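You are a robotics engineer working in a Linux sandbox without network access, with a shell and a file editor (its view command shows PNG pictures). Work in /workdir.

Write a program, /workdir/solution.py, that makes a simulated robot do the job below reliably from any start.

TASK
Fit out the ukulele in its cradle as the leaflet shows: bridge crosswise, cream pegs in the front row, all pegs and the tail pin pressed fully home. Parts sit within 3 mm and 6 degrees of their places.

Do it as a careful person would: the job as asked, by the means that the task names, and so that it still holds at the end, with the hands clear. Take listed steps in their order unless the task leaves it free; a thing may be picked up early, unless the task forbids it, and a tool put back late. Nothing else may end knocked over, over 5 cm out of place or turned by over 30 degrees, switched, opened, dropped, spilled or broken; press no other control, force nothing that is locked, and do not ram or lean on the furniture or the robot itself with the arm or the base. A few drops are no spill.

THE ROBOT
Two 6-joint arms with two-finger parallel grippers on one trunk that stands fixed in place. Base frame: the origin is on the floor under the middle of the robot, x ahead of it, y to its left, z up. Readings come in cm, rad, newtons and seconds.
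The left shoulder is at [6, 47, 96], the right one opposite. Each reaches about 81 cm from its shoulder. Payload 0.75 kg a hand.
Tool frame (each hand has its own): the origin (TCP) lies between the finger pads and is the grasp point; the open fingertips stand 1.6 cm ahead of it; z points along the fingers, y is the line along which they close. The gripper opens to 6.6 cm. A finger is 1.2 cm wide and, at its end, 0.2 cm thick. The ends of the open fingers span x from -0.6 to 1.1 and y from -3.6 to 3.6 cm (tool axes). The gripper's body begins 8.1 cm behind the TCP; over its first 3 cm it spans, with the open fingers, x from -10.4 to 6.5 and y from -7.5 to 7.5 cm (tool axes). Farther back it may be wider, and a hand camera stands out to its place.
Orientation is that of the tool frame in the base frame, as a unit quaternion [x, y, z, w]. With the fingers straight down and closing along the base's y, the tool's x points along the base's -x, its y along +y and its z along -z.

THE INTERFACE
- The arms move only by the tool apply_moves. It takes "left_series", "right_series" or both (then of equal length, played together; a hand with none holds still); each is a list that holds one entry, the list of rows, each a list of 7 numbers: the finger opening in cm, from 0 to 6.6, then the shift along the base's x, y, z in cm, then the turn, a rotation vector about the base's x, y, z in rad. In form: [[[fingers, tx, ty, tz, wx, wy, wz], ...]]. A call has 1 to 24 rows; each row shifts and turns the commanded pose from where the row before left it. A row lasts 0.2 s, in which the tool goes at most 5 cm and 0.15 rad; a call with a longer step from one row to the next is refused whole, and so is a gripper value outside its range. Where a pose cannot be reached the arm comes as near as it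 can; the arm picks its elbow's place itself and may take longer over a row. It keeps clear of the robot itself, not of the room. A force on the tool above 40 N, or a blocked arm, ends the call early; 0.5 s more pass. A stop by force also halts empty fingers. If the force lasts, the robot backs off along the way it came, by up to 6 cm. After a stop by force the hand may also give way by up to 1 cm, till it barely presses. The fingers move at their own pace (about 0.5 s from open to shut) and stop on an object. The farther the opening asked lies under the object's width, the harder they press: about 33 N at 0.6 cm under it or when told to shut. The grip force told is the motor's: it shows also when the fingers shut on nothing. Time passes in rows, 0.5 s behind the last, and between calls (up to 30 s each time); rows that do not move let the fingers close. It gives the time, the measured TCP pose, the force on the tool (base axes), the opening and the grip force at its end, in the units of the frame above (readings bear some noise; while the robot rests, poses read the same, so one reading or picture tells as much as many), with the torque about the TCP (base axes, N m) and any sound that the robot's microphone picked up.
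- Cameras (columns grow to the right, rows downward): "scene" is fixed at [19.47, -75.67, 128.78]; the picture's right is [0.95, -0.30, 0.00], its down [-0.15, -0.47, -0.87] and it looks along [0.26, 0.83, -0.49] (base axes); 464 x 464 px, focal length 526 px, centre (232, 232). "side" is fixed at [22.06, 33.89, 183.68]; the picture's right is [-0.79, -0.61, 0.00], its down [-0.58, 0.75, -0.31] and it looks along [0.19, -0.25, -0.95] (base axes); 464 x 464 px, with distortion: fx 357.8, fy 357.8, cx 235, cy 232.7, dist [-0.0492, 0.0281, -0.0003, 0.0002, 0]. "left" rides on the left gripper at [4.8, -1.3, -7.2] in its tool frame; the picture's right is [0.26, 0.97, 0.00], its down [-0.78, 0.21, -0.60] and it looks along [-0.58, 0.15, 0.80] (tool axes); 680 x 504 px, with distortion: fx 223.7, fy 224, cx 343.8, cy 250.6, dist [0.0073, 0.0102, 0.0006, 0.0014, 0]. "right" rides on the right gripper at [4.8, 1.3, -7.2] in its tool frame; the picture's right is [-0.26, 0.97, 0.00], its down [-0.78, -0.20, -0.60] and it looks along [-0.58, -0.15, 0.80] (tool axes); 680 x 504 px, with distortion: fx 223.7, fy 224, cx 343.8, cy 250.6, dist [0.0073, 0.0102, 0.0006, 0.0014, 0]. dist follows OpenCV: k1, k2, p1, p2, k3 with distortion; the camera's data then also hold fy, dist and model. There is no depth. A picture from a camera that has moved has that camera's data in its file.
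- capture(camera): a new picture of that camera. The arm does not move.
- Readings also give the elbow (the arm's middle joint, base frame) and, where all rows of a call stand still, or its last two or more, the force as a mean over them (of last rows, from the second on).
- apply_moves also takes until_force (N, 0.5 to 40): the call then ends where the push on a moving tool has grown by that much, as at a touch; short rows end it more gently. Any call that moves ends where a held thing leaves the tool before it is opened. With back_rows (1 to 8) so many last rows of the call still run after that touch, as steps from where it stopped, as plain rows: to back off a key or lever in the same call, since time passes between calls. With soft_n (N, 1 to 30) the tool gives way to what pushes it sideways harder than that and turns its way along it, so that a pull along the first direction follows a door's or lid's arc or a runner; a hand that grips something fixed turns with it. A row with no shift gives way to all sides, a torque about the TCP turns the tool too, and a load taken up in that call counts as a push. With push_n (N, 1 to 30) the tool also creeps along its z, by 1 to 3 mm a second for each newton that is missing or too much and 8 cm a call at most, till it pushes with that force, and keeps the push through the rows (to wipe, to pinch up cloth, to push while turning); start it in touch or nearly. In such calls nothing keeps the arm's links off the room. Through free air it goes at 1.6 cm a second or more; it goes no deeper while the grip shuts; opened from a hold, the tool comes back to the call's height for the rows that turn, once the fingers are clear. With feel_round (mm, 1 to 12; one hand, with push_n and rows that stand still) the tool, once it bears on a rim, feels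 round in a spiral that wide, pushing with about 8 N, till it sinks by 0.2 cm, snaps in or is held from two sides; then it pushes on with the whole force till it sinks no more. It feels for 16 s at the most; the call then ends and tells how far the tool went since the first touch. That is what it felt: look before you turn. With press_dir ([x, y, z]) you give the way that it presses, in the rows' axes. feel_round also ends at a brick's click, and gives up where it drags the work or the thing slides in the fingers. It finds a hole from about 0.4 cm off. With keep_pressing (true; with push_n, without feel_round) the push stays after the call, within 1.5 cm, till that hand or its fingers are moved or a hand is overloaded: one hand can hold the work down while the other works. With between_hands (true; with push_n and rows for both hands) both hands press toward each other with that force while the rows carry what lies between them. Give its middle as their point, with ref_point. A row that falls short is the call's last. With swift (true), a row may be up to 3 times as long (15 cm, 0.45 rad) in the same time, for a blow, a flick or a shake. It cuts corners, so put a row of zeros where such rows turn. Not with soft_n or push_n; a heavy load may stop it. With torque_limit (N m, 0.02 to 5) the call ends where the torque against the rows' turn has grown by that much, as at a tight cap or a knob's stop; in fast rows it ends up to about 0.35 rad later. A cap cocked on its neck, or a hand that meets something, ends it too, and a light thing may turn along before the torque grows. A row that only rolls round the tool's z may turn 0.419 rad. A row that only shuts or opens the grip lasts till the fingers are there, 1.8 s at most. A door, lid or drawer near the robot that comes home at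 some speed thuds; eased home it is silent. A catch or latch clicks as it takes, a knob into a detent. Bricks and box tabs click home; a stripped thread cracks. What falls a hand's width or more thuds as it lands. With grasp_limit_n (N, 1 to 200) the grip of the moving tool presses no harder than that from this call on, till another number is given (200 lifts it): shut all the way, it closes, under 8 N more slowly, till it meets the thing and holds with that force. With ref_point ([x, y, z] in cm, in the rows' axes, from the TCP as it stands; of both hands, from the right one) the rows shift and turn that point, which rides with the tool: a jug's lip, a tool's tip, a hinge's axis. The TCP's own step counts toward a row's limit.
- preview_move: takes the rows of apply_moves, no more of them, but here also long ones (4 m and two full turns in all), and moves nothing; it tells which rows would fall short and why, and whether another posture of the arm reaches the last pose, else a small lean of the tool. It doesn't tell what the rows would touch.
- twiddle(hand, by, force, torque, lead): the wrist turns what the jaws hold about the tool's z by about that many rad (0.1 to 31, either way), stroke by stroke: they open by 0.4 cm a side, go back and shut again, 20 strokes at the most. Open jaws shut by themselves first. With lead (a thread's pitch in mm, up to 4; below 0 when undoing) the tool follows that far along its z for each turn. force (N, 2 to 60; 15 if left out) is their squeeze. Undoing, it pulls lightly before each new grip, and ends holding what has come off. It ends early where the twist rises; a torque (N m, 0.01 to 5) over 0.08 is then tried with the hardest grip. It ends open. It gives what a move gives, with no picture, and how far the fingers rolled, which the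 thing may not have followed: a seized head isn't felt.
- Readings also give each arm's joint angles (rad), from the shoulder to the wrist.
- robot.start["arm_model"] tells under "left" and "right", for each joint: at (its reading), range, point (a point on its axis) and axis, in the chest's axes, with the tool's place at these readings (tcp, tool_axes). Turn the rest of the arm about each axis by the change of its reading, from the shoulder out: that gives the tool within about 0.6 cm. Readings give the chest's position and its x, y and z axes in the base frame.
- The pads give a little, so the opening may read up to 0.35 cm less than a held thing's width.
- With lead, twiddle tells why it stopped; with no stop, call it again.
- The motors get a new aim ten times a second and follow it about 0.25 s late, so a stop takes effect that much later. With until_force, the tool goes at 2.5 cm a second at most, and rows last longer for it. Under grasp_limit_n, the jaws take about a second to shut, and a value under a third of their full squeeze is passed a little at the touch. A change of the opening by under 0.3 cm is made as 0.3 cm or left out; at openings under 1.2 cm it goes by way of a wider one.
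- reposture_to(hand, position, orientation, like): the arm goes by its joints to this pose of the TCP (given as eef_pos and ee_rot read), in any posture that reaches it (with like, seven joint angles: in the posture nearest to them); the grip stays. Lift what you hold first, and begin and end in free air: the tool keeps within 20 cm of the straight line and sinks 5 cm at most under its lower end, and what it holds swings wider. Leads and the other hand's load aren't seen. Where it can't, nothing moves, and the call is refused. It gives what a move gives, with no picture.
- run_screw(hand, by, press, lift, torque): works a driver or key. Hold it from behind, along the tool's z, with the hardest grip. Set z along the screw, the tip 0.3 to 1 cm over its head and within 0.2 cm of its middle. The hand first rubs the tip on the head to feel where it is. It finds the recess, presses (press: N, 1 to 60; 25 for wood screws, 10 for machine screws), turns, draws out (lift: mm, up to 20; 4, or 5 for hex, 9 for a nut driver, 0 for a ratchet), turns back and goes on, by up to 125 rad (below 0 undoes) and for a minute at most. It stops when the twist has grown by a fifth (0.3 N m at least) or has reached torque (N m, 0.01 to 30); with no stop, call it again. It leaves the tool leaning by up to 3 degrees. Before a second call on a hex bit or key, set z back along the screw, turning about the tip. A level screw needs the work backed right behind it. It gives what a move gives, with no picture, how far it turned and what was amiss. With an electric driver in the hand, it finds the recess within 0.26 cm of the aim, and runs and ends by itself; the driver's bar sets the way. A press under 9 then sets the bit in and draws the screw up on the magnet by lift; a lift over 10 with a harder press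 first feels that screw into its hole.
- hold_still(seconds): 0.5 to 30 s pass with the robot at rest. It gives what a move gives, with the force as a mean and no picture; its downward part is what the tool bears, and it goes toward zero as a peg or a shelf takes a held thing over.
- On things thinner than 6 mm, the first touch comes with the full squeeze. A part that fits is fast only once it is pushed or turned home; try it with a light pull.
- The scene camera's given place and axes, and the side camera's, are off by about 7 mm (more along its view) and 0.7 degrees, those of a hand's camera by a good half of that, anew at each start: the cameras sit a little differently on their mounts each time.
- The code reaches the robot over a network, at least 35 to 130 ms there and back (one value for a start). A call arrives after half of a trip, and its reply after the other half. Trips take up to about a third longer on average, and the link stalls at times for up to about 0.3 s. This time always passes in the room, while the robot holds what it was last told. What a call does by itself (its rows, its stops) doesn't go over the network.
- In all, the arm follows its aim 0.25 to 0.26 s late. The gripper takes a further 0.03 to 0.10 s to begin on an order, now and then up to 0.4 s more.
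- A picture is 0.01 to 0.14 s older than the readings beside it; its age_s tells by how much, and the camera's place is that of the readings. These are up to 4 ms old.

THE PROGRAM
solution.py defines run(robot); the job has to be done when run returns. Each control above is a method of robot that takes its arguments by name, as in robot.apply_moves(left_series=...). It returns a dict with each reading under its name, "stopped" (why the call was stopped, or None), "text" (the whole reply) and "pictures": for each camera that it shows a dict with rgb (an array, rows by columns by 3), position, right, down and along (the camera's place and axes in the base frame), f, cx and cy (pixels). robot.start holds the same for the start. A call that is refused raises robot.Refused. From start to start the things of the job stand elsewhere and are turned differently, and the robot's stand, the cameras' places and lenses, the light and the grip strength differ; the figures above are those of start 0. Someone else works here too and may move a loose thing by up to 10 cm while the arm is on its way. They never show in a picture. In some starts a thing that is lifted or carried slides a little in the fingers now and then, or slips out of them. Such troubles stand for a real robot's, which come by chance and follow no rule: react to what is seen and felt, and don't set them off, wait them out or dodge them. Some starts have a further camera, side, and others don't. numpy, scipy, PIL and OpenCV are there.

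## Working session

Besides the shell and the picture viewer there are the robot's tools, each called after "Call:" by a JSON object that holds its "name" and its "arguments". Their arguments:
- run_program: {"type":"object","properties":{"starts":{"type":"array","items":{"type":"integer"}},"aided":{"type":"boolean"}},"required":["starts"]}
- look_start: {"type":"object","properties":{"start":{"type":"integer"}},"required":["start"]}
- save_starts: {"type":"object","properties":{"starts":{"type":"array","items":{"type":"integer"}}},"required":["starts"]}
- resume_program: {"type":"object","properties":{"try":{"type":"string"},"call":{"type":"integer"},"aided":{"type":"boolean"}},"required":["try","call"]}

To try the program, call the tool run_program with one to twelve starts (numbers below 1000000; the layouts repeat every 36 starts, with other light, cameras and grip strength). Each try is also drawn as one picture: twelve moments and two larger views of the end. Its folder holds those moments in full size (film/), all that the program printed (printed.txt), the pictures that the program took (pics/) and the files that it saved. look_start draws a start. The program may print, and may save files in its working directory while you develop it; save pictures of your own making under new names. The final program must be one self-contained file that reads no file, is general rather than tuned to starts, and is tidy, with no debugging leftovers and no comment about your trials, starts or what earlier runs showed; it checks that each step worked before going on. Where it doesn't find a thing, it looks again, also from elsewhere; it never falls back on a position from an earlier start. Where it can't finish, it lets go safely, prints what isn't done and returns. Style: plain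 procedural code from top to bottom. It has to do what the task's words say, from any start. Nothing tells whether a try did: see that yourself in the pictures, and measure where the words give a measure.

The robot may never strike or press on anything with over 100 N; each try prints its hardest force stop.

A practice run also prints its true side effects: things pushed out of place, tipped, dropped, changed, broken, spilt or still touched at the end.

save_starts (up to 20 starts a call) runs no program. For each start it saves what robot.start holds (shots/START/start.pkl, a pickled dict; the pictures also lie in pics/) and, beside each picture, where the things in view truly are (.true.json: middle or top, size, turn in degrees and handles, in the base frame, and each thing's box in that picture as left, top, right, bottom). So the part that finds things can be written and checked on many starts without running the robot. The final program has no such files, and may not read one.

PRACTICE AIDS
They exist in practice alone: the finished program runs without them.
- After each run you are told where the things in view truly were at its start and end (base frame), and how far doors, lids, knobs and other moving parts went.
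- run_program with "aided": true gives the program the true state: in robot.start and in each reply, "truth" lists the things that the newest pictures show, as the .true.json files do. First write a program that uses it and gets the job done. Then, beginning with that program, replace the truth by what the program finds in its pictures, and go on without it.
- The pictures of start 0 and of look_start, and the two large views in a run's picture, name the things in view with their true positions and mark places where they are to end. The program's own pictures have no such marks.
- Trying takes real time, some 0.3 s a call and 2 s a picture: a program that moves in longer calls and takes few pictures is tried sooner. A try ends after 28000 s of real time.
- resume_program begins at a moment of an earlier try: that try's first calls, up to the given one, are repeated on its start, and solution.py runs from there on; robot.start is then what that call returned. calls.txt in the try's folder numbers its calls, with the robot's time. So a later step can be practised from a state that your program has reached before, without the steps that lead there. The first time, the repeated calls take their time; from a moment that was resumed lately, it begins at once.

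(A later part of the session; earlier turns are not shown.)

```bash
cd /workdir; cat src/40_scene.py src/50_arm.py
```

```text
# ---------------------------------------------------------------- where things are, and how well that is known
# Each thing (the table and the hands too) has a pose on what carries it. One covariance spans them all.

TABLE_HEIGHT = 74.0
MAP_CORNER, MAP_SIZE, MAP_STEP = np.array([15.0, -75.0]), (425, 750), 0.2


def add_thing(world, name, **facts):
    count = len(world["cov"])
    world["cov"] = np.pad(world["cov"], (0, 6))
    world["things"][name] = dict(name=name, slot=slice(count, count + 6), on=None, local=None, **facts)
    return world["things"][name]


def place_of(thing):
    return thing["local"] if thing["on"] is None else place_of(thing["on"]) @ thing["local"]


def known(thing):
    return thing["local"] is not None and (thing["on"] is None or known(thing["on"]))


def carrier_axes(thing):
    return np.kron(np.eye(2), np.eye(3) if thing["on"] is None else place_of(thing["on"])[:3, :3])


def loosen(world, thing, cov):
    axes = carrier_axes(thing)
    world["cov"][thing["slot"], thing["slot"]] += axes.T @ cov @ axes


def put(world, thing, T, cov, on=None):
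    thing.update(on=on, local=T if on is None else inv(place_of(on)) @ T)
    world["cov"][thing["slot"], :] = world["cov"][:, thing["slot"]] = 0
    loosen(world, thing, cov)


def sway(world, thing, point):
    """How a point that rides with the thing is twisted by errors in all the poses."""
    rates = np.zeros((6, len(world["cov"])))
    while thing is not None:
        arm = np.eye(6)
        arm[:3, 3:] = -skew(point - place_of(thing)[:3, 3])
        rates[:, thing["slot"]] = arm @ carrier_axes(thing)
        thing = thing["on"]
    return rates


def around_it(world, *but):
    return [(t["form"], place_of(t)) for t in world["things"].values() if "form" in t and known(t) and not any(t is b for b in but)]


def in_the_way(world, view, thing):
    return around_it(world, thing) + [(view["fingers"], place_of(view["arm"]))]


def doubt_of(world, view, thing):
    point = place_of(thing)[:3, 3]
    rates = sway(world, thing, point) - sway(world, view["arm"], point)
    return rates, rates @ world["cov"] @ rates.T + spread(0.005, 0.02)


def sighting(world, view, thing, slack=0, start=None):
    return fit(view, thing["form"], place_of(thing), doubt_of(world, view, thing)[1] + slack, in_the_way(world, view, thing), start)


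def locate(world, view, thing, least=0.5, slack=None, start=None):
    """Fits a thing where it is expected, or within the slack if it fits much better there.
    If it is found, corrects its pose, the hand's, and all that hangs on them."""
    if not known(thing):
        return False
    found = sighting(world, view, thing, start=start)
    if slack is not None and found["share"] < 0.8:
        moved = sighting(world, view, thing, slack)
        if merit(moved) > 1.35 * merit(found) and moved["share"] > least:
            loosen(world, thing, slack)
            found = moved
    if found["share"] < least or found["count"] < 12:
        return False
    rates, cov = doubt_of(world, view, thing)
    seen = inv(view["pose"]) @ found["pose"]
    gain = world["cov"] @ rates.T @ np.linalg.inv(cov)
    world["cov"] -= gain @ (cov - found["cov"]) @ gain.T
    for _ in range(3):
        step = gain @ twist_to(place_of(thing), view["pose"] @ seen)
        for other in filter(known, world["things"].values()):
            other["local"] = twisted(other["local"], step[other["slot"]])
        view["pose"] = place_of(view["arm"]) @ view["arm"]["mount"]
    return True


def cells(points):
    return np.clip(np.round((points[..., :2] - MAP_CORNER) / MAP_STEP).astype(int), 0, np.array(MAP_SIZE) - 1)


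def cell_points(stride=1):
    return np.stack(np.meshgrid(*(np.arange(0, n, stride) for n in MAP_SIZE), indexing="ij"), -1) * MAP_STEP + MAP_CORNER


def height_map(world, *but):
    """The height of the table and of what stands on it, seen from above."""
    heights, points = np.full(MAP_SIZE, place_of(world["things"]["table"])[2, 3], np.float32), cell_points()
    placed, ukulele = around_it(world, *but), world["things"]["ukulele"]
    for form, T in placed + ([(leaflet_shape(), place_of(ukulele))] if known(ukulele) else []):
        for piece in form["solids"]:
            corners = cells(carry(T, piece["points"]))
            (x0, y0), (x1, y1) = corners.min(0), corners.max(0) + 1
            normals = piece["planes"][:, :3] @ T[:3, :3].T
            normals[np.abs(normals[:, 2]) < 1e-6, 2] = 1e-6
            z = -(points[x0:x1, y0:y1] @ normals[:, :2].T + piece["planes"][:, 3] - normals @ T[:3, 3]) / normals[:, 2]
            top, bottom = z[..., normals[:, 2] > 0].min(-1), z[..., normals[:, 2] < 0].max(-1)
            heights[x0:x1, y0:y1] = np.maximum(heights[x0:x1, y0:y1], np.where(top > bottom, top, 0))
    return heights


def under(grid, points):
    where = cells(points)
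    return grid[where[..., 0], where[..., 1]]


def corners_of(form):
    return np.vstack([piece["points"] for piece in form["solids"]])


def lying(thing, degrees):
    """The thing turned about x and set down, with the middle of its first piece over the origin."""
    T = spin("x", degrees)
    middle = carry(T, thing["form"]["solids"][0]["middle"])
    return shifted(T, [-middle[0], -middle[1], thing.get("raised", 0) - carry(T, corners_of(thing["form"]))[:, 2].min()])


def probes_of(form, T):
    """Points on top of a shape with their paints, and points just outside it at its foot and at its top."""
    corners, dice = carry(T, corners_of(form)), np.random.default_rng(0)
    gap = 0.5 + 0.03 * np.ptp(corners[:, :2], axis=0).max()
    points = dice.uniform(corners[:, :2].min(0) - gap, corners[:, :2].max(0) + gap, (900, 2))
    above = pose([0, 0, 500], about(0, np.pi))
    depth, paints = cast(np.c_[points * [1, -1] / 500, np.ones(len(points))], pieces_of(dict(pose=above), [(form, T)]))
    on = np.isfinite(depth)
    away = np.linalg.norm(points[:, None] - points[on], axis=-1).min(1)
    ring = points[(away > 0.6 * gap) & (away < 1.2 * gap)][:40]
    rows = np.concatenate([np.flatnonzero(on & (paints == paint))[:40] for paint in np.unique(paints[on])])
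    return np.c_[points, 500 - depth][rows], paints[rows], [at_height(ring, z) for z in (corners[:, 2].min(), corners[:, 2].max())]


def ground_in(view, others):
    """Where the picture shows the table, or other things that are known to stand there."""
    covered = np.zeros(view["rgb"].shape[:2], np.float32)
    for piece, T in pieces_of(view, others):
        points = carry(T, piece["points"])
        if points[:, 2].min() > 0.5:
            cv2.fillConvexPoly(covered, cv2.convexHull(to_pixels(view, flatten(points)).clip(-2000, 2000).astype(np.int32)), 0.7)
    return np.maximum(paint_map(view, PAINT["table"]), covered)


def guesses(world, view, thing, heights):
    """Poses at which the picture has the thing's paints and the ground round them, the likeliest first."""
    others, found = in_the_way(world, view, thing), []
    first = thing["form"]["solids"][0]
    size = np.ptp(corners_of(thing["form"])[:, :2], axis=0).max()
    spots = cell_points(2 + int(size / 12)).reshape(-1, 2)
    spots = np.c_[spots, under(heights, spots)]
    spots = spots[spots[:, 2] < heights.min() + (7 if thing.get("handled") else 1)]
    ground, bare = ground_in(view, others), paint_map(view, PAINT["table"])
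    shows = cv2.dilate(paint_map(view, first["paint"], 1.5), np.ones((9, 9))) * (1 - bare) > 0.3
    for tip, period in thing["lies"]:
        base = lying(thing, tip)
        middles = spots + carry(base, first["middle"])
        pixels, ahead = project(view, middles), carry(inv(view["pose"]), middles)
        rows = np.flatnonzero(in_frame(view, pixels) & (ahead[:, 2] > 3) & (np.linalg.norm(ahead, axis=1) < 45 + size))
        rows = rows[shows[tuple(pixels[rows].round().astype(int).T[::-1])]]
        depth, paint = cast(ahead[rows] / ahead[rows, 2:], pieces_of(view, others))
        rows = rows[depth > ahead[rows, 2] + np.where(paint == first["paint"], 5, 0)][:30000]
        if not len(rows):
            continue
        clear = lookup(ground, project(view, spots[rows, None] + at_height(circle(min(size / 2 + 1, 8), n=12), 0))).mean(1)
        rows = np.random.default_rng(0).permutation(rows[clear >= min(0.5, clear.max() - 0.2)])[:1200]
        inner, paints, outer = probes_of(thing["form"], base)
        for yaw in np.arange(0, period, np.clip(300 / size, 5, 20)):
            R = spin("z", yaw)
            inside = project(view, spots[rows, None] + carry(R, inner))
            outside = [project(view, spots[rows, None] + carry(R, ring)) for ring in outer]
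            score = sum(lookup(paint_map(view, p), inside[:, paints == p], cv2.BORDER_CONSTANT).sum(1) for p in set(paints)) / len(paints)
            score += np.maximum(*(lookup(ground, ring) for ring in outside)).mean(1) - lookup(bare, inside).mean(1)
            found += [(score[k], shifted(R @ base, spots[rows[k]])) for k in np.argsort(-score)[:12]]
    best = []
    for score, T in sorted(found, key=lambda pair: -pair[0]):
        apart = (twist_to(T, other) for other in best)
        if score > 0.8 and len(best) < 6 and all(np.linalg.norm(d[:3]) > 1 + size / 25 or np.linalg.norm(d[3:]) > 0.7 for d in apart):
            best.append(T)
    return best


def search(world, view, thing):
    """Looks for a thing anywhere in the picture."""
    table, heights, best = world["things"]["table"], height_map(world, thing), None
    slant = thing.get("slant", np.array([0.02, 0.2, 0.2]))
    rough = 0.4 + np.ptp(corners_of(thing["form"])) / 40
    for T in guesses(world, view, thing, heights):
        camera = sway(world, table, T[:3, 3]) - sway(world, view["arm"], T[:3, 3])
        cov = spread([rough, rough, slant[0]], [*slant[1:], 10], about(2, heading(T) * DEG)) + camera @ world["cov"] @ camera.T
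        found = fit(view, thing["form"], T, cov, in_the_way(world, view, thing), tries=1)
        found["worth"] = found["share"] * min(found["count"], 30) / 30
        middle = carry(found["pose"], thing["form"]["solids"][0]["middle"])
        if found["worth"] > 0.65 and under(heights, middle) < middle[2] and (best is None or found["worth"] > best["worth"]):
            best, guess = found, T
    return best is not None and settle_on(world, view, thing, guess, best["pose"], slant)


def settle_on(world, view, thing, guess, seen, slant):
    """Enters a thing that rests on its support like the guess and shows in the picture at the pose seen."""
    T = twisted(guess, twist_to(guess, seen) * [1, 1, 0, 0, 0, 1])
    put(world, thing, T, spread([5, 5, slant[0]], [*slant[1:], 30], about(2, heading(T) * DEG)), world["things"]["table"])
    return locate(world, view, thing, start=seen)


def in_plain_view(world, view, thing):
    shown = [len(edge_samples(view, [(thing["form"], place_of(thing))], others, 2.5)["pixels"]) for others in (in_the_way(world, view, thing), ())]
    return shown[0] > max(30, 0.6 * shown[1]) and in_frame(view, project(view, place_of(thing)[:3, 3]), 25)


def review(world, view, thing):
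    """Checks a thing's place against the picture, and searches the picture for it if it is unknown or not where it was."""
    if locate(world, view, thing, least=0.8):
        return True
    if known(thing) and not in_plain_view(world, view, thing):
        return False
    if search(world, view, thing) or locate(world, view, thing):
        return True
    thing["local"] = None
    return False


# ---------------------------------------------------------------- the arms
# A joint rests short of its aim by its sag and friction. That lag is learnt for either way of moving and added to the aim.

LAGS = np.array([[-0.12, -2.6, -0.9, -0.25, -0.35, -0.25], [0.12, -0.15, 0.15, 0.25, 0.35, 0.25]]) * DEG
STIFFNESS = np.array([43, 265, 227, 40, 50, 15]) * 100.0
WIDE_OPEN = 6.6


def read_pose(reply, hand):
    return pose(reply[hand + "_eef_pos"], Rotation.from_quat(reply[hand + "_ee_rot"]).as_matrix())


def camera_pose(picture):
    u, _, v = np.linalg.svd(np.array([picture["right"], picture["down"], picture["along"]]).T)
    return pose(picture["position"], u @ v)


def add_arm(world, hand):
    start = world["robot"].start
    links, q = links_of(start, hand), np.array(start[hand + "_joint angles"])[TURNING]
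    mount = inv(tool_at(links, q)) @ camera_pose(start["pictures"][hand])
    arm = add_thing(world, hand, links=links, q=q, aim=q, way=np.ones(6, int), lags=LAGS.copy(), opening=WIDE_OPEN,
                    width=start[hand + "_width"], mount=mount, told_mount=mount, looked_from=q, astray=True)
    put(world, arm, tool_at(links, q), spread(0.5, 3))
    return arm


def misreading(arm):
    return twist_to(tool_at(arm["links"], arm["q"]), arm["local"])


def as_read(arm, T):
    """What the arm reads when its tool is truly at T (one pose or a stack)."""
    error, T = misreading(arm), np.array(T)
    T[..., :3, 3] -= error[:3]
    T[..., :3, :3] = turn(-error[3:]) @ T[..., :3, :3]
    return T


def note_joints(arm, q):
    arm.update(local=twisted(tool_at(arm["links"], q), misreading(arm)), q=q)


def note(world, reply):
    for arm in world["arms"]:
        note_joints(arm, np.array(reply[arm["name"] + "_joint angles"])[TURNING])
        arm.update(width=reply[arm["name"] + "_width"], force=np.array(reply[arm["name"] + "_contact_force"]))


def lag_scale(arm, q):
    """The shoulder's lag grows with the arm's reach."""
    reach = np.linalg.norm((tool_at(arm["links"], q)[:3, 3] - arm["links"]["shoulder"])[:2])
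    return np.array([1, reach / 47, 1, 1, 1, 1])


def send(world, arm, aims, **options):
    """Plays joint aims, a row each. True if they all ran."""
    rows = []
    for aim in aims:
        step = twist_to(tool_at(arm["links"], arm["aim"]), tool_at(arm["links"], aim))
        count = int(max(np.linalg.norm(step[:3]) / 4.8, np.linalg.norm(step[3:]) / 0.14)) + 1
        rows += [[float(arm["opening"]), *(step / count).tolist()]] * count
        arm["aim"] = aim
    for first in range(0, len(rows), 24):
        reply = world["robot"].apply_moves(**{arm["name"] + "_series": [rows[first:first + 24]]}, **options)
        note(world, reply)
        if reply["stopped"] or any("out of reach" in key for key in reply):
            arm.update(aim=arm["q"], astray=True)
            return False
    return True


def bearing_down(arm, newtons):
    """How far the aim has to lie beyond the joints for the fingertips to press straight down with that force."""
    T, points, axes = skeleton(arm["links"], arm["q"])
    return np.cross(axes, carry(T, FINGERTIP) - points) @ (-newtons * UP) / STIFFNESS


def follow(world, arm, path, free=True, newtons=0):
    """Takes the joints along a path, ending with that push. In free air the lags are learnt from where they come to rest."""
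    last, aims, touched = arm["q"], [], np.zeros(6, bool)
    for k, q in enumerate(path):
        moving = np.abs(q - last) > 0.05 * DEG
        arm["way"] = np.where(moving, q > last, arm["way"]).astype(int)
        last, touched = np.where(moving, q, last), touched | moving
        lag = arm["lags"][arm["way"], range(6)] * lag_scale(arm, q)
        aims += [] if aims else [arm["q"] + lag]
        aims.append(q + lag + bearing_down(arm, newtons * (k + 1) / len(path)))
    ran = send(world, arm, aims + aims[-1:])
    if ran and free and not arm["astray"]:
        miss = np.clip((path[-1] - arm["q"]) / lag_scale(arm, arm["q"]), -0.6 * DEG, 0.6 * DEG)
        arm["lags"][arm["way"], range(6)] += touched * miss * [0.35, 0.7, 0.6, 0.25, 0.35, 0.25]
    return ran


def path_through(arm, goals, pace):
    """Joint angles along straight lines through true poses of the tool, eased at each of them."""
    links, path = arm["links"], [arm["q"]]
    for goal in goals:
        a, b = path[-1], joints_for(links, as_read(arm, goal))
        A, B = tool_at(links, a), tool_at(links, b)
        count = 1 + int(np.ceil(1.5 * max(np.linalg.norm(B[:3, 3] - A[:3, 3]) / pace, np.abs(b - a).max() / 0.12)))
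        for share in np.arange(1, count + 1) / count:
            share = share * share * (3 - 2 * share)
            path.append(joints_for(links, pose(A[:3, 3] + share * (B[:3, 3] - A[:3, 3]), tool_at(links, a + share * (b - a))[:3, :3])))
    return path[1:]


def move(world, arm, *goals, pace=3.5, free=True, newtons=0):
    return follow(world, arm, path_through(arm, goals, pace), free, newtons)


def steer(world, arm, goal, within=0.1, tries=3, pace=1.0):
    """Moves in free air till the readings have the tool at the goal."""
    for _ in range(tries):
        if not move(world, arm, goal, pace=pace):
            return False
        if np.linalg.norm(arm["local"][:3, 3] - goal[:3, 3]) < within:
            break
    return True


def regain(world, arm):
    """After a stop the commanded pose is unknown: sets it anew, in free air."""
    for _ in range(3):
        if not arm["astray"]:
            return
        aim = joints_for(arm["links"], shifted(tool_at(arm["links"], arm["q"]), 1.5 * UP))
        aim[1:3] += max(0, 0.8 - aim[2]) * np.array([-0.55, 1])
        T = tool_at(arm["links"], aim)
        try:
            note(world, world["robot"].reposture_to(hand=arm["name"], position=T[:3, 3].tolist(), like=np.insert(aim, 2, 0).tolist(),
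                                                    orientation=Rotation.from_matrix(T[:3, :3]).as_quat().tolist()))
            arm.update(aim=aim, astray=False)
        except world["robot"].Refused:
            send(world, arm, [aim + [0, -0.15, 0.2, 0, 0, 0]])


def fingers_to(world, arm, opening):
    arm["opening"] = float(np.clip(opening, 0, WIDE_OPEN))
    return send(world, arm, [arm["aim"]] * 3)


def look(world, arm):
    """A picture of the hand's camera, by which the hand is placed against the ukulele if that shows."""
    picture = world["robot"].capture(camera=arm["name"])["pictures"][arm["name"]]
    note_joints(arm, joints_for(arm["links"], camera_pose(picture) @ inv(arm["told_mount"])))
    gone = twist_to(tool_at(arm["links"], arm["looked_from"]), tool_at(arm["links"], arm["q"]))
    far = np.linalg.norm(gone[:3]) + 8 * np.linalg.norm(gone[3:])
    loosen(world, arm, spread(min(0.05 + 0.025 * far, 0.5), min(0.15 + 0.07 * far, 1.5)))
    arm["looked_from"] = arm["q"]
    view = dict(read_picture(picture), arm=arm, pose=arm["local"] @ arm["mount"], fingers=fingers_shape(arm["width"]))
    if arm["mount"] is arm["told_mount"]:
        find_mount(world, view)
    view["placed"] = locate(world, view, world["things"]["ukulele"], least=0.55)
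    return view


def find_mount(world, view):
    """Places the camera on its hand by the fingers in its picture."""
    arm = view["arm"]
    found = fit(dict(view, pose=arm["told_mount"]), view["fingers"], np.eye(4), lever(spread(0.35, 0.4), -arm["told_mount"][:3, 3]))
    if found["share"] > 0.7:
        arm["mount"] = inv(found["pose"]) @ arm["told_mount"]
        view["pose"] = arm["local"] @ arm["mount"]
        loosen(world, arm, spread(0.4, 0.4))


def pointing(arm, x, y, z, tilt):
    """The tool at a place, leaning out from its shoulder by that many degrees."""
    bearing = np.arctan2(*(np.array([x, y]) - arm["links"]["shoulder"][:2])[::-1])
    return pose([x, y, z], about(2, bearing / 2) @ about(1, (180 - tilt) * DEG))
```

```bash
cd /workdir; cat src/60_plan.py src/70_survey.py src/75_hands.py
```

```text
# ---------------------------------------------------------------- choosing hand, grip and way

HOPELESS = 50.0
FINGER_ROOM = 0.5


def gripper_points(opening):
    """Points on the gripper in the tool's frame, and the room that each needs below it."""
    fingers = [(x, side * (opening / 2 + share * (0.18 + 0.44 * back)), 1.6 - back) for back in (0, 0.5, 1.2, 2.2, 3.5, 5, 7)
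               for x in np.linspace(-0.165 - 0.36 * back, 0.84 + 0.2 * back, 3 + int(back)) for share in (0, 1) for side in (-1, 1)]
    body = [(x, y, z) for x in np.linspace(-10.4, 6.5, 9) for y in np.linspace(-7.5, 7.5, 8) for z in (-8.1, -15)]
    points = np.array(fingers + body)
    return points, 0.12 * (1.6 - points[:, 2])


def widened(heights, by):
    size = 2 * int(round(by / MAP_STEP)) + 1
    return cv2.dilate(heights, cv2.getStructuringElement(cv2.MORPH_ELLIPSE, (size, size)))


def headroom(heights, tools, points, room):
    """The least gap under the points of each of a stack of tools."""
    placed = np.einsum("nij,kj->nki", tools[:, :3, :3], points) + tools[:, None, :3, 3]
    return (placed[..., 2] - under(heights, placed) - room).min(1)


def strain(arm, tools):
    """How awkward each of a stack of tool poses is for the arm."""
    total = 0
    for q in (joints_for(arm["links"], tools), joints_for(arm["links"], as_read(arm, tools))):
        inside = np.minimum(q - arm["links"]["limits"][:, 0], arm["links"]["limits"][:, 1] - q).min(-1)
        excess = [(0.95 - q[..., 2]) / 0.3, (0.6 - q[..., 2]) / 0.08, (0.7 - q[..., 4]) / 0.3, (np.abs(q[..., 3]) - 0.7) / 0.7,
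                  (np.abs(q[..., 5]) - 1.2) / 1.5, (0.2 - inside) / 0.05]
        total = total + sum(np.maximum(e, 0) ** 2 for e in excess) / 2 + HOPELESS * ((q[..., 2] < 0.3) | (q[..., 4] < 0.2))
    return total


def grips_of(part):
    """Poses of the tool in the part's frame, the width that each pinches, and its drawback."""
    grips = []
    for point, closing, width, drawback in part["pinches"]:
        for y in (closing, -closing):
            for tilt in range(-60, 61, 5):
                axes = turn(-y * tilt * DEG) @ np.c_[np.cross(y, -UP), y, -UP]
                grips.append((pose(point - axes @ FINGERTIP, axes), width, drawback + ((tilt - 12) / (30 if tilt > 12 else 18)) ** 2))
    return [np.array(column) for column in zip(*grips)]


def twins(part, T):
    return np.array([T @ spin("z", degrees) for degrees in range(0, 360, part["alike"])])


def grip_costs(arm, grips, poses, heights, spare):
    """The cost of each grip on a part at each pose, with the fingers that much wider open than the part."""
    tools = poses[:, None] @ grips[0]
    costs = strain(arm, tools) + HOPELESS * ((tools[..., 2, 2] > -0.45) | (np.abs(tools[..., 2, 1]) > 0.4))
    for width in np.unique(grips[1]):
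        rows = (costs < HOPELESS) & (grips[1] == width)
        for by, gap in ((0.2, 0.0), (0.6, 0.2)) if rows.any() else ():
            room = headroom(widened(heights, by), tools[rows], *gripper_points(min(width + spare, WIDE_OPEN)))
            costs[rows] += np.minimum((np.maximum(gap - room, 0) / 0.1) ** 2, 2 * HOPELESS if gap == 0 else 1.5)
    return costs


def plan_transfer(world, part, goals):
    """The best hand and grip to take the part from where it is to one of the goals."""
    heights, grips, starts, plans = height_map(world, part), grips_of(part), twins(part, place_of(part)), []
    for arm in world["arms"]:
        picks, places = grip_costs(arm, grips, starts, heights, 2 * FINGER_ROOM), grip_costs(arm, grips, goals, heights, FINGER_ROOM)
        total = picks.min(0) + places.min(0) + grips[2]
        k = total.argmin()
        plans.append(dict(arm=arm, grip=grips[0][k], width=grips[1][k], cost=total[k], start=starts[picks[:, k].argmin()], goal=goals[places[:, k].argmin()]))
    return min(plans, key=lambda plan: plan["cost"])


def travel(world, arm, goal, load=None):
    """Takes the hand to the goal, as high over the things as it and its load need."""
    regain(world, arm)
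    points, room = gripper_points(arm["width"])
    if load is not None:
        corners = carry(load["local"], corners_of(load["form"]))
        points, room = np.r_[points, corners], np.r_[room, np.zeros(len(corners))]
    heights, here, best = widened(height_map(world, load), 1.5), arm["local"], None
    for level in max(here[2, 3], goal[2, 3]) + np.array([0, 2, 4, 7, 11, 16]):
        way = [shifted(T, (level - T[2, 3]) * UP) for T in (here, goal)]
        path = path_through(dict(arm, q=joints_for(arm["links"], as_read(arm, way[0])), local=way[0]), way[1:], 1.5)
        tools = np.array([twisted(tool_at(arm["links"], q), misreading(arm)) for q in path])
        gap = min(headroom(heights, tools, points, room).min(), 1.5)
        if best is None or gap > best[0] + 0.1:
            best = gap, [T for T, end in zip(way, (here, goal)) if level - end[2, 3] > 0.5]
        if gap >= 1.5:
            break
    return move(world, arm, *best[1], goal)


# ---------------------------------------------------------------- finding the things

# Places (x, y, z, tilt) from which a hand's camera takes in the table.
STATIONS = {"left": [(48, 10, 98, 15), (42, 5, 96, 0), (44, 36, 98, 0), (52, 36, 98, 25), (34, 28, 96, 0)],
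            "right": [(48, -10, 98, 15), (42, -5, 96, 0), (44, -36, 98, 0), (52, -30, 98, 20), (34, -24, 96, 0)]}
PARKED = {"left": (36, 46, 102, 0), "right": (36, -46, 102, 0)}


def park(world, arm):
    if not arm.get("parked"):
        travel(world, arm, pointing(arm, *PARKED[arm["name"]]))
        arm["parked"] = True


def call_up(world, arm):
    """Gives an arm the table to itself."""
    for other in world["arms"]:
        if other is not arm:
            park(world, other)
    arm["parked"] = False


def stock(world, view, holder):
    """Enters what stands in a holder, which is turned whichever way round the picture bears out."""
    parts = [part for part in world["things"].values() if part.get("kept", [None])[0] is holder]
    fingers = [(view["fingers"], place_of(view["arm"]))]
    ways = [holder["local"] @ spin("z", degrees) for degrees in range(0, 360, holder["lies"][0][1])]
    scores = [sum(fit(view, part["form"], place_of(holder["on"]) @ way @ part["kept"][1], spread(0.2, 1), fingers, tries=1)["share"] for part in parts)
              for way in ways]
    if max(scores) > 0.3 * len(parts):
        holder.update(local=ways[np.argmax(scores)], stocked=True)
        for part in parts:
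            put(world, part, place_of(holder) @ part["kept"][1], lever(spread([0.04, 0.04, 0.02], [1.5, 1.5, 5]), -1.3 * UP), holder)


def take_stock(world, view):
    """Checks or finds all that stands free on the table."""
    for thing in world["things"].values():
        if "form" in thing and not thing.get("done") and (thing.get("handled") or "kept" not in thing):
            if thing["name"] == "ukulele" and view["placed"] or thing.get("stocked"):
                continue
            if review(world, view, thing) and thing["name"] in ("rack", "block"):
                stock(world, view, thing)


def survey(world, enough, jitter=0.0):
    """Looks over the table from one station after another till there is enough."""
    for arm in world["arms"]:
        for k, (x, y, z, tilt) in enumerate(STATIONS[arm["name"]]):
            if enough(arm, k):
                break
            call_up(world, arm)
            travel(world, arm, pointing(arm, x + jitter, y + 2 * jitter, z - abs(jitter), tilt))
            take_stock(world, look(world, arm))


def set_up(robot):
    """The world before anything is seen: the table, the hands, and the parts with their seats, in the leaflet's order."""
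    world = dict(robot=robot, things={}, cov=np.zeros((0, 0)), parts=[])
    put(world, add_thing(world, "table"), pose([50, 0, TABLE_HEIGHT]), spread([0, 0, 0.5], 0))
    world["arms"] = [add_arm(world, hand) for hand in ("left", "right")]
    ukulele, rack, block = (add_thing(world, name, **KINDS[name]) for name in ("ukulele", "rack", "block"))

    def add_part(name, kind, host, place, kept=None):
        part = add_thing(world, name, kind=kind, host=host, seat=pose(place), **KINDS[kind])
        if kept:
            part["kept"] = kept[0], pose(kept[1])
        world["parts"].append(part)
        return part

    soundboard = add_part("soundboard", "soundboard", ukulele, (0, 0, -0.6))
    add_part("fretboard", "fretboard", ukulele, (0, -21.15, 0))
    add_part("nut", "nut", ukulele, (0, NUT_SLOT, -0.6))
    add_part("saddle", "saddle", soundboard, (0, 0, 1.2), (block, (0, 3, 0.5)))
    add_part("tail pin", "tail pin", ukulele, (0, TAIL_HOLE, -1.35), (rack, (0, -10, 0.4)))
    for k, (x, y) in enumerate(MEDALLION_PITS):
        add_part(f"medallion {k + 1}", "medallion", ukulele, (x, y, -0.5))
    for colour, x in PEG_ROWS.items():
        for k, y in enumerate(PEG_COLUMNS):
            add_part(f"{colour} peg {k + 1}", f"{colour} peg", ukulele, (x, y, -1.35), (rack, (2.75 * np.sign(x), 10 - 5 * k, 0.4)))
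    return world


# ---------------------------------------------------------------- taking and placing parts


def apart(A, B):
    twist = twist_to(A, B)
    return np.linalg.norm(twist[:3]), np.linalg.norm(twist[3:]) / DEG


def slackness(part, shift, degrees):
    """The covariance of a held part that may have slid or turned so much between the fingertips."""
    tool = part["on"]["local"]
    cov = spread(shift * np.array([1, 0.25, 1]), degrees * np.array([0.3, 1, 0.5]), tool[:3, :3])
    return lever(cov, place_of(part)[:3, 3] - carry(tool, FINGERTIP))


def see_held(world, part):
    """A look at a held part and at what lies under it. None if the part is no longer in the hand."""
    arm = part["on"]
    view = look(world, arm)
    if part["host"] is not world["things"]["ukulele"]:
        view["placed"] = locate(world, view, part["host"]) or view["placed"]
    loosen(world, part, slackness(part, 0.015, 0.4))
    if arm["width"] < part["pinched"] - 0.45:
        return None
    view["held"] = any(locate(world, view, part, 0.45, slackness(part, *slack)) for slack in ((0.3, 8), (0.7, 20)))
    return view


def see_standing(world, arm, part):
    """A look at a part that stands free or in its holder."""
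    view = look(world, arm)
    if part["on"]["name"] in ("rack", "block"):
        return locate(world, view, part["on"]) | locate(world, view, part)
    return review(world, view, part)


def pick(world, part, plan):
    """Takes the part with the planned grip. False if it is not where the plan has it, or is not in the hand afterwards."""
    arm, planned = plan["arm"], place_of(part)
    grip = inv(planned) @ plan["start"] @ plan["grip"]
    call_up(world, arm)
    arm["opening"] = min(plan["width"] + 2 * FINGER_ROOM + 0.2, WIDE_OPEN)
    travel(world, arm, shifted(planned @ grip, 5 * UP))
    if not see_standing(world, arm, part):
        return False
    shift, degrees = apart(planned, place_of(part))
    if shift > 2 or degrees > 12:
        return False
    move(world, arm, shifted(place_of(part) @ grip, 1.8 * UP), pace=1.5)
    if not see_standing(world, arm, part):
        return False
    move(world, arm, place_of(part) @ grip, pace=1.0)
    fingers_to(world, arm, 0)
    part.update(handled=True, pinched=plan["width"])
    off = (inv(arm["local"]) @ place_of(part) @ grip)[:3, 3] * [1, 0, 1]
    put(world, part, arm["local"] @ pose(off) @ inv(grip), np.zeros((6, 6)), arm)
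    loosen(world, part, slackness(part, 0.1, 2))
    lifted = shifted(arm["local"], 3.5 * UP)
    move(world, arm, lifted, pace=1.0, free=False)
    return see_held(world, part) is not None


def squared(part, goal):
    """The goal, turned about its axis as the part is if any turn fits."""
    if part["alike"] > 15:
        return goal
    T = place_of(part)
    return pose(goal[:3, 3], turn(np.cross(T[:3, 2], goal[:3, 2])) @ T[:3, :3])
```

```bash
cd /workdir; cat dev/hooks.py dev/x1.py; echo ------; cat dev/x2.py; echo -----; cat eng.py; echo ------; cat lv.py; echo -----; cat t7.py
```

```text
import pickle, time
LOG = []
_look, _fit = look, fit
def say(*a):
    print(*[np.round(x, 2).tolist() if isinstance(x, np.ndarray) else round(float(x), 2) if isinstance(x, (float, np.floating)) else x for x in a])
def snapshot(world):
    return {n: place_of(t) for n, t in world["things"].items() if known(t)}
def close_log(world):
    if LOG and "after" not in LOG[-1]:
        LOG[-1]["after"] = snapshot(world); LOG[-1]["cam"] = LOG[-1].pop("view")["pose"]
        pickle.dump(LOG[-1], open("look%03d.pkl" % (len(LOG) - 1), "wb")); LOG[-1] = dict(after=0)
def look(world, arm):
    close_log(world)
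    robot = world["robot"]; cap = robot.capture; got = {}
    class R:
        def capture(s, camera):
            got["r"] = cap(camera=camera); return got["r"]
    world["robot"] = R()
    LOG.append(dict(fits=[], hand=arm["name"], width=arm["width"], before=snapshot(world)))
    try: view = _look(world, arm)
    finally: world["robot"] = robot
    pic = dict(got["r"]["pictures"][arm["name"]]); pic["rgb"] = cv2.imencode(".png", pic["rgb"])[1]
    LOG[-1].update(picture=pic, view=view, q=arm["q"], truth=got["r"].get("truth"))
    world["truth"] = got["r"].get("truth")
    return view
def fit(view, form, T, cov, others=(), start=None, tries=3):
    f = _fit(view, form, T, cov, others, start, tries)
    if LOG and "fits" in LOG[-1]:
        kind = [k for k, v in KINDS.items() if v["form"] is form]
        LOG[-1]["fits"].append((kind[0] if kind else "fingers", T, cov, f))
    return f
_send = send
def send(world, arm, aims, **o):
    close_log(world)
    return _send(world, arm, aims, **o)
def shares():
    return " ".join("%s %.2f/%d" % (k[:3], f["share"], f["count"]) for k, _, _, f in LOG[-1].get("fits", [])[-3:])
MOVES = []
_follow = follow
def follow(world, arm, path, free=True, newtons=0):
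    rec = dict(hand=arm["name"], q0=arm["q"], aim0=arm["aim"], way0=arm["way"].copy(), path=np.array(path), lags=arm["lags"].copy(), free=free, newtons=newtons, look=len(LOG), astray=arm["astray"])
    r = _follow(world, arm, path, free, newtons)
    MOVES.append(dict(rec, q=arm["q"], aim=arm["aim"], way=arm["way"].copy(), ran=r, force=arm["force"], links=arm["links"]))
    if not r: say("stopped", len(LOG), arm["force"])
    return r
def finish(world):
    close_log(world); pickle.dump(MOVES, open("moves.pkl", "wb"))
def state(tag, world, part, goal):
    arm = part["on"]; T = place_of(part); d = twist_to(goal, T)
    say(len(LOG) - 1, tag, d[:3], (d[3:] / DEG).round(1), "F", arm["force"].round(0).astype(int), "w", arm["width"], (inv(arm["local"]) @ T)[:3, 3], shares())

def run(robot):
    world = set_up(robot); th = world["things"]
    for arm in world["arms"]: regain(world, arm)
    survey(world, lambda arm, k: k >= 4 or arm["name"] == "right" and k >= 3)
    say([n for n, t in th.items() if not known(t)])
    for name in ("soundboard", "fretboard", "nut", "saddle", "medallion 1", "medallion 2", "black peg 1", "cream peg 1"):
        part = th[name]
        if not known(part): continue
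        seat = lambda: place_of(part["host"]) @ part["seat"]
        plan = plan_transfer(world, part, twins(part, shifted(seat(), 0.2 * UP))); arm = plan["arm"]
        if plan["cost"] > 20: continue
        ok = pick(world, part, plan); say(name, arm["name"], plan["cost"], plan["width"], ok, shares())
        if not ok: continue
        twin = inv(shifted(seat(), 0.2 * UP)) @ plan["goal"]
        mouth = lambda: squared(part, shifted(seat() @ twin, part["depth"] * UP))
        travel(world, arm, shifted(plan["goal"], 3 * UP) @ inv(part["local"]), part)
        see_held(world, part); state("hover", world, part, mouth())
        move(world, arm, shifted(mouth(), 0.6 * UP) @ inv(part["local"]), pace=1.0)
        inside = False
        for _ in range(5):
            see_held(world, part); state("low", world, part, mouth())
            move(world, arm, shifted(mouth(), -0.4 * UP) @ inv(part["local"]), pace=0.4, free=False)
            see_held(world, part); state("down", world, part, mouth())
            if mouth()[2, 3] - place_of(part)[2, 3] > 0.2: inside = True; break
            move(world, arm, shifted(mouth(), 0.6 * UP) @ inv(part["local"]), pace=0.5, free=False)
        if inside:
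            for newtons in (10, 18, 25, 32) if "peg" in name else (2,):
                miss = seat()[:3, 3] - place_of(part)[:3, 3]
                move(world, arm, shifted(arm["local"], (miss - 0.1) * UP), pace=0.3, free=False, newtons=newtons)
                see_held(world, part); state("deep %d" % newtons, world, part, mouth())
        move(world, arm, shifted(arm["local"], 0.02 * UP), free=False)
        T = place_of(part)
        fingers_to(world, arm, plan["width"] + 0.6)
        put(world, part, T, spread(0.15, 3), part["host"])
        move(world, arm, shifted(arm["local"], 4 * UP), pace=1.0, free=False)
        locate(world, look(world, arm), part); say(len(LOG) - 1, "left", place_of(part)[:3, 3] - seat()[:3, 3], lean(place_of(part)), shares())
        part["done"] = True
    finish(world)
------

def run(robot):
    world = set_up(robot); arm = world["arms"][1]
    regain(world, arm)
    T = pointing(arm, 52, -25, 88, 15); move(world, arm, shifted(T, 3 * UP)); move(world, arm, T, pace=1)
    dice = np.random.default_rng(0)
    for j in (0, 4, 2):
        e = np.eye(6)[j] * DEG; base = arm["aim"].copy(); q0 = arm["q"][j]
        for back, rows in ((0.7, 1), (0.7, 3), (1.5, 1), (1.5, 4)):
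            back = back + (0.9 if j == 2 else 0.2 if j == 4 else 0); out = []
            for _ in range(7):
                d = dice.uniform(-0.15, 0.15)
                send(world, arm, [base - back * e] * 2 + [base + (d - back * (1 - k / rows)) * e for k in range(1, rows + 1)] + [base + d * e])
                out.append((arm["q"][j] - q0) / DEG - d)
            say(j, back, rows, np.array(out), "sd", np.std(out))
        half = (0.12, 0, 0.45, 0, 0.3)[j]
        for amp in (0.1, 0.2, 0.3, 0.45):
            out = []
            for s in (1, 1, 1, -1, -1, -1):
                q1 = arm["q"][j]; c = base + ((q1 - q0) / DEG - half) * e
                send(world, arm, [c, c + s * (half + amp) * e, c, c]); out.append((arm["q"][j] - q1) / DEG)
            say(j, "pulse", amp, np.array(out))
        send(world, arm, [base] * 2)
    finish(world)
-----
import sys,glob,time; sys.path.insert(0,'/workdir')
for _f in sorted(glob.glob('/workdir/src/[0-7]*.py')): exec(compile(open(_f).read(),_f,'exec'))
from dv import *
np.set_printoptions(precision=3,suppress=True,linewidth=170)
def vw(p):
    v=read_picture(p); R,t=camof(p); u,_,w=np.linalg.svd(R); v['pose']=pose(t,u@w); return v
def draw(v,placed,others=(),sc=2,reach=2,im=None,gamma=1):
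    if im is None: im=cv2.resize((255*(v["rgb"]/255)**gamma).clip(0,255).astype(np.uint8),None,fx=sc,fy=sc,interpolation=cv2.INTER_CUBIC)
    s=edge_samples(v,placed,others,step=max(1.2,5/sc))
    if len(s['pixels']):
        o,q=find_edges(v,s,reach)
        for p,oo,qq in zip(s['pixels'],o,q):
            c=(0,255,255) if qq>0.25 and abs(oo)<1 else (255,0,255)
            cv2.circle(im,tuple(int(x) for x in np.round(((p+0.5)*sc-0.5)*16)),10,c,-1,cv2.LINE_AA,4)
    return im
def cropat(v,im,P,r,sc,size=400):
    c=(project(v,np.array(P,float))*sc).astype(int); R=int(r*sc); c=np.clip(c,0,[im.shape[1],im.shape[0]])
    im=np.pad(im,((R,R),(R,R),(0,0))); return cv2.resize(im[c[1]:c[1]+2*R,c[0]:c[0]+2*R][::-1,::-1],(size,size),interpolation=cv2.INTER_AREA)
def ortho2(v,xr,yr,z,s,T=np.eye(4)):
    ys=np.arange(yr[1],yr[0],-1/s); xs=np.arange(xr[1],xr[0],-1/s)
    Y,X=np.meshgrid(ys,xs); P=carry(T,np.stack([X,Y,0*X+z],-1)); uv=project(v,P).astype(np.float32)
    uv[carry(inv(v['pose']),P)[...,2]<0.5]=-9
    return cv2.remap(v['rgb'],uv,None,cv2.INTER_CUBIC).clip(0,255).astype(np.uint8)
from scipy.spatial import cKDTree
def ba(build,P,free,items,reaches=(4,3,2,2),psig=0.5,say=True,eps=0.02):
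    """items: list of dict(view, T, cov, others, [tie]); build(P)->shape (or build(P,item)). Refines P and each T."""
    P=dict(P); P0=dict(P); n=len(free)
    for it in items: it.setdefault('T0',it['T'].copy())
    for reach in reaches:
        H=np.eye(n)/psig**2; g=np.array([(P0[k]-P[k])/psig**2 for k in free]); keep=[]; res=[]
        bb=(lambda P,it:build(P,it)) if build.__code__.co_argcount==2 else None
        if not bb: base=build(P); pert=[build({**P,k:P[k]+eps}) for k in free]
        for it in items:
            v=it['view'];T=it['T']
            if bb: base=bb(P,it); pert=[bb({**P,k:P[k]+eps},it) for k in free]
            s=edge_samples(v,[(base,T)],it.get('others',()),step=2)
            if len(s['pixels'])<8: keep.append(None); continue
            o,q=find_edges(v,s,reach); J=np.einsum('ni,nij->nj',s['outward'],pixel_rates(v,s['points'],T[:3,3]))
            K=np.zeros((len(o),n))
            for j,f in enumerate(pert):
                s2=edge_samples(v,[(f,T)],(),step=0.5,margin=0.5)
                dd,ii=cKDTree(np.c_[s2['pixels'],3*s2['outward']]).query(np.c_[s['pixels'],3*s['outward']])
                K[:,j]=np.where(dd<2.5,((s2['pixels'][ii]-s['pixels'])*s2['outward'][ii]).sum(1)/eps,0)
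            keep.append((J,K,o,q*s['weight'],np.linalg.inv(it['cov']),twist_to(it['T0'],T)))
        dp=np.zeros(n); dts=[np.zeros(6) for _ in items]
        for sc in np.geomspace(0.6*reach,0.25*reach,6):
            Hh=H.copy();gg=g.copy();tmp=[];res=[]
            for kk,dt in zip(keep,dts):
                if kk is None: tmp.append(None); continue
                J,K,o,w0,pr,gone=kk; r=o-J@dt-K@dp; w=w0/(1+(r/sc)**2)**2; res.append(r[w0>0.1])
                A=(J.T*w)@J+pr;B=(J.T*w)@K;a=(J.T*w)@o-pr@gone;Ai=np.linalg.inv(A)
                Hh+=(K.T*w)@K-B.T@Ai@B;gg+=(K.T*w)@o-B.T@Ai@a;tmp.append((Ai,B,a))
            dp=np.linalg.solve(Hh,gg); dts=[np.zeros(6) if t is None else t[0]@(t[2]-t[1]@dp) for t in tmp]
        for k,x in zip(free,dp): P[k]+=x
        for it,dt in zip(items,dts): it['T']=twisted(it['T'],dt)
        if say: print('reach',reach,'mad',np.median(abs(np.concatenate(res))).round(3),len(np.concatenate(res)))
    sd=np.sqrt(np.diag(np.linalg.inv(Hh)))
    print(', '.join(f'{k}={P[k]:.3f}({s:.3f})' for k,s in zip(free,sd)))
    return P
import json
class Fake:
    def __init__(s,start): s.start=start
    def capture(s,camera): return dict(pictures={camera:s.next})
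def truth(st):
    out={}
    for f in glob.glob(f'/workdir/shots/{st}/pics/*.true.json'):
        for t in json.load(open(f))['things']: out[t['name'],tuple(t['centre'])]=t
    return list(out.values())
------
"""lv.py RUN looks... [r=radius px] [c=thing to centre on] [raw] [full]"""
from eng import *
def load(run,k):
    d=pickle.load(open(glob.glob(f'/workdir/runs/{int(run):03d}_*/look{k:03d}.pkl')[0] if '_' not in str(run) else f'/workdir/runs/{run}/look{k:03d}.pkl','rb'))
    d['picture']['rgb']=cv2.imdecode(d['picture']['rgb'],1); v=read_picture(d['picture']); v['pose']=d['cam']; v['fingers']=fingers_shape(d['width']); return d,v
def kind(n): return n if n in KINDS else n[:-2]
def placed(d,key='after'): return [(KINDS[kind(n)]['form'],T) for n,T in d[key].items() if kind(n) in KINDS]
if __name__=='__main__':
    o=dict(a.split('=') for a in sys.argv[2:] if '=' in a); ims=[]; ks=[int(a) for a in sys.argv[2:] if a.isdigit()]
    for k in ks:
        d,v=load(sys.argv[1],k); A=d['after'][d['hand']]; r=int(o.get('r',45)); sc=1 if 'full' in sys.argv else max(2,int(240/r))
        im=draw(v,[] if 'raw' in sys.argv else placed(d)+[(v['fingers'],A)],sc=sc,gamma=float(o.get('g',0.8)))
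        P=d['after'][o['c'].replace('_',' ')][:3,3] if 'c' in o else carry(A,[0.6,0,3])
        ims.append(im[::-1,::-1] if 'full' in sys.argv else cropat(v,im,P,r,sc,int(o.get('s',380))))
    mont(ims,int(o.get('n',3 if 'full' in sys.argv else 5)),'/workdir/v/a.png',0.85 if 'full' in sys.argv else 1,ks)
-----
from eng import *
from scipy.optimize import minimize
Ms=[pickle.load(open(f,'rb')) for f in sorted(glob.glob('runs/*/moves.pkl'))]
rows=[]
for M in Ms:
  for h in('left','right'):
    seq=[]
    for m in M:
        if m['hand']!=h: continue
        P=np.r_[[m['q0']],m['path']]; gone=np.abs(np.diff(P,axis=0)).sum(0)/DEG
        up=tool_at(m['links'],P[-1])[2,3]-tool_at(m['links'],P[0])[2,3]>0.3
        sc=np.linalg.norm((tool_at(m['links'],m['q'])[:3,3]-m['links']['shoulder'])[:2])/50
        seq.append(((m['aim']-m['q'])/DEG,2*m['way']-1,gone,(m['free'] or up) and m['ran'] and not m['astray'] and m['newtons']==0,sc,m['astray']))
    rows.append(seq)
def score(j,p,det=False):
    b0,h0,r,qa,qb,qh=p; ll=0; E=[]
    for seq in rows:
        x=np.array([b0,h0]); C=np.diag([.4,.3*h0+.05])**2
        for z,s,g,ok,sc,astray in seq:
            G=np.linalg.norm(g); C=C+np.diag([qa**2*min(G,3)+qb**2*G,qh**2*G])
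            if not ok or g[j]<0.1: continue
            H=np.array([1,s[j]])*(sc if j==1 else 1); S=H@C@H+r*r; e=z[j]-H@x; ll+=np.log(1+e*e/S/4)*5+np.log(S); E.append((G,e,s[j]))
            K=C@H/S; x=x+K*e; C=C-np.outer(K,H@C)
    return np.array(E) if det else ll
for j,(b,h) in enumerate(zip([0,-1.4,-.4,0,0,0],[.12,1.25,.45,.22,.3,.22])):
    r=minimize(lambda p:score(j,p),[b,h,.1,.03,.03,.005],method='Nelder-Mead',options=dict(maxfev=500)); E=score(j,r.x,True); s=E[:,0]<12
    print(j,r.x.round(3),'small',s.sum(),np.percentile(abs(E[s,1]),[50,90]).round(2),'large',np.percentile(abs(E[~s,1]),[50,90]).round(2))
```

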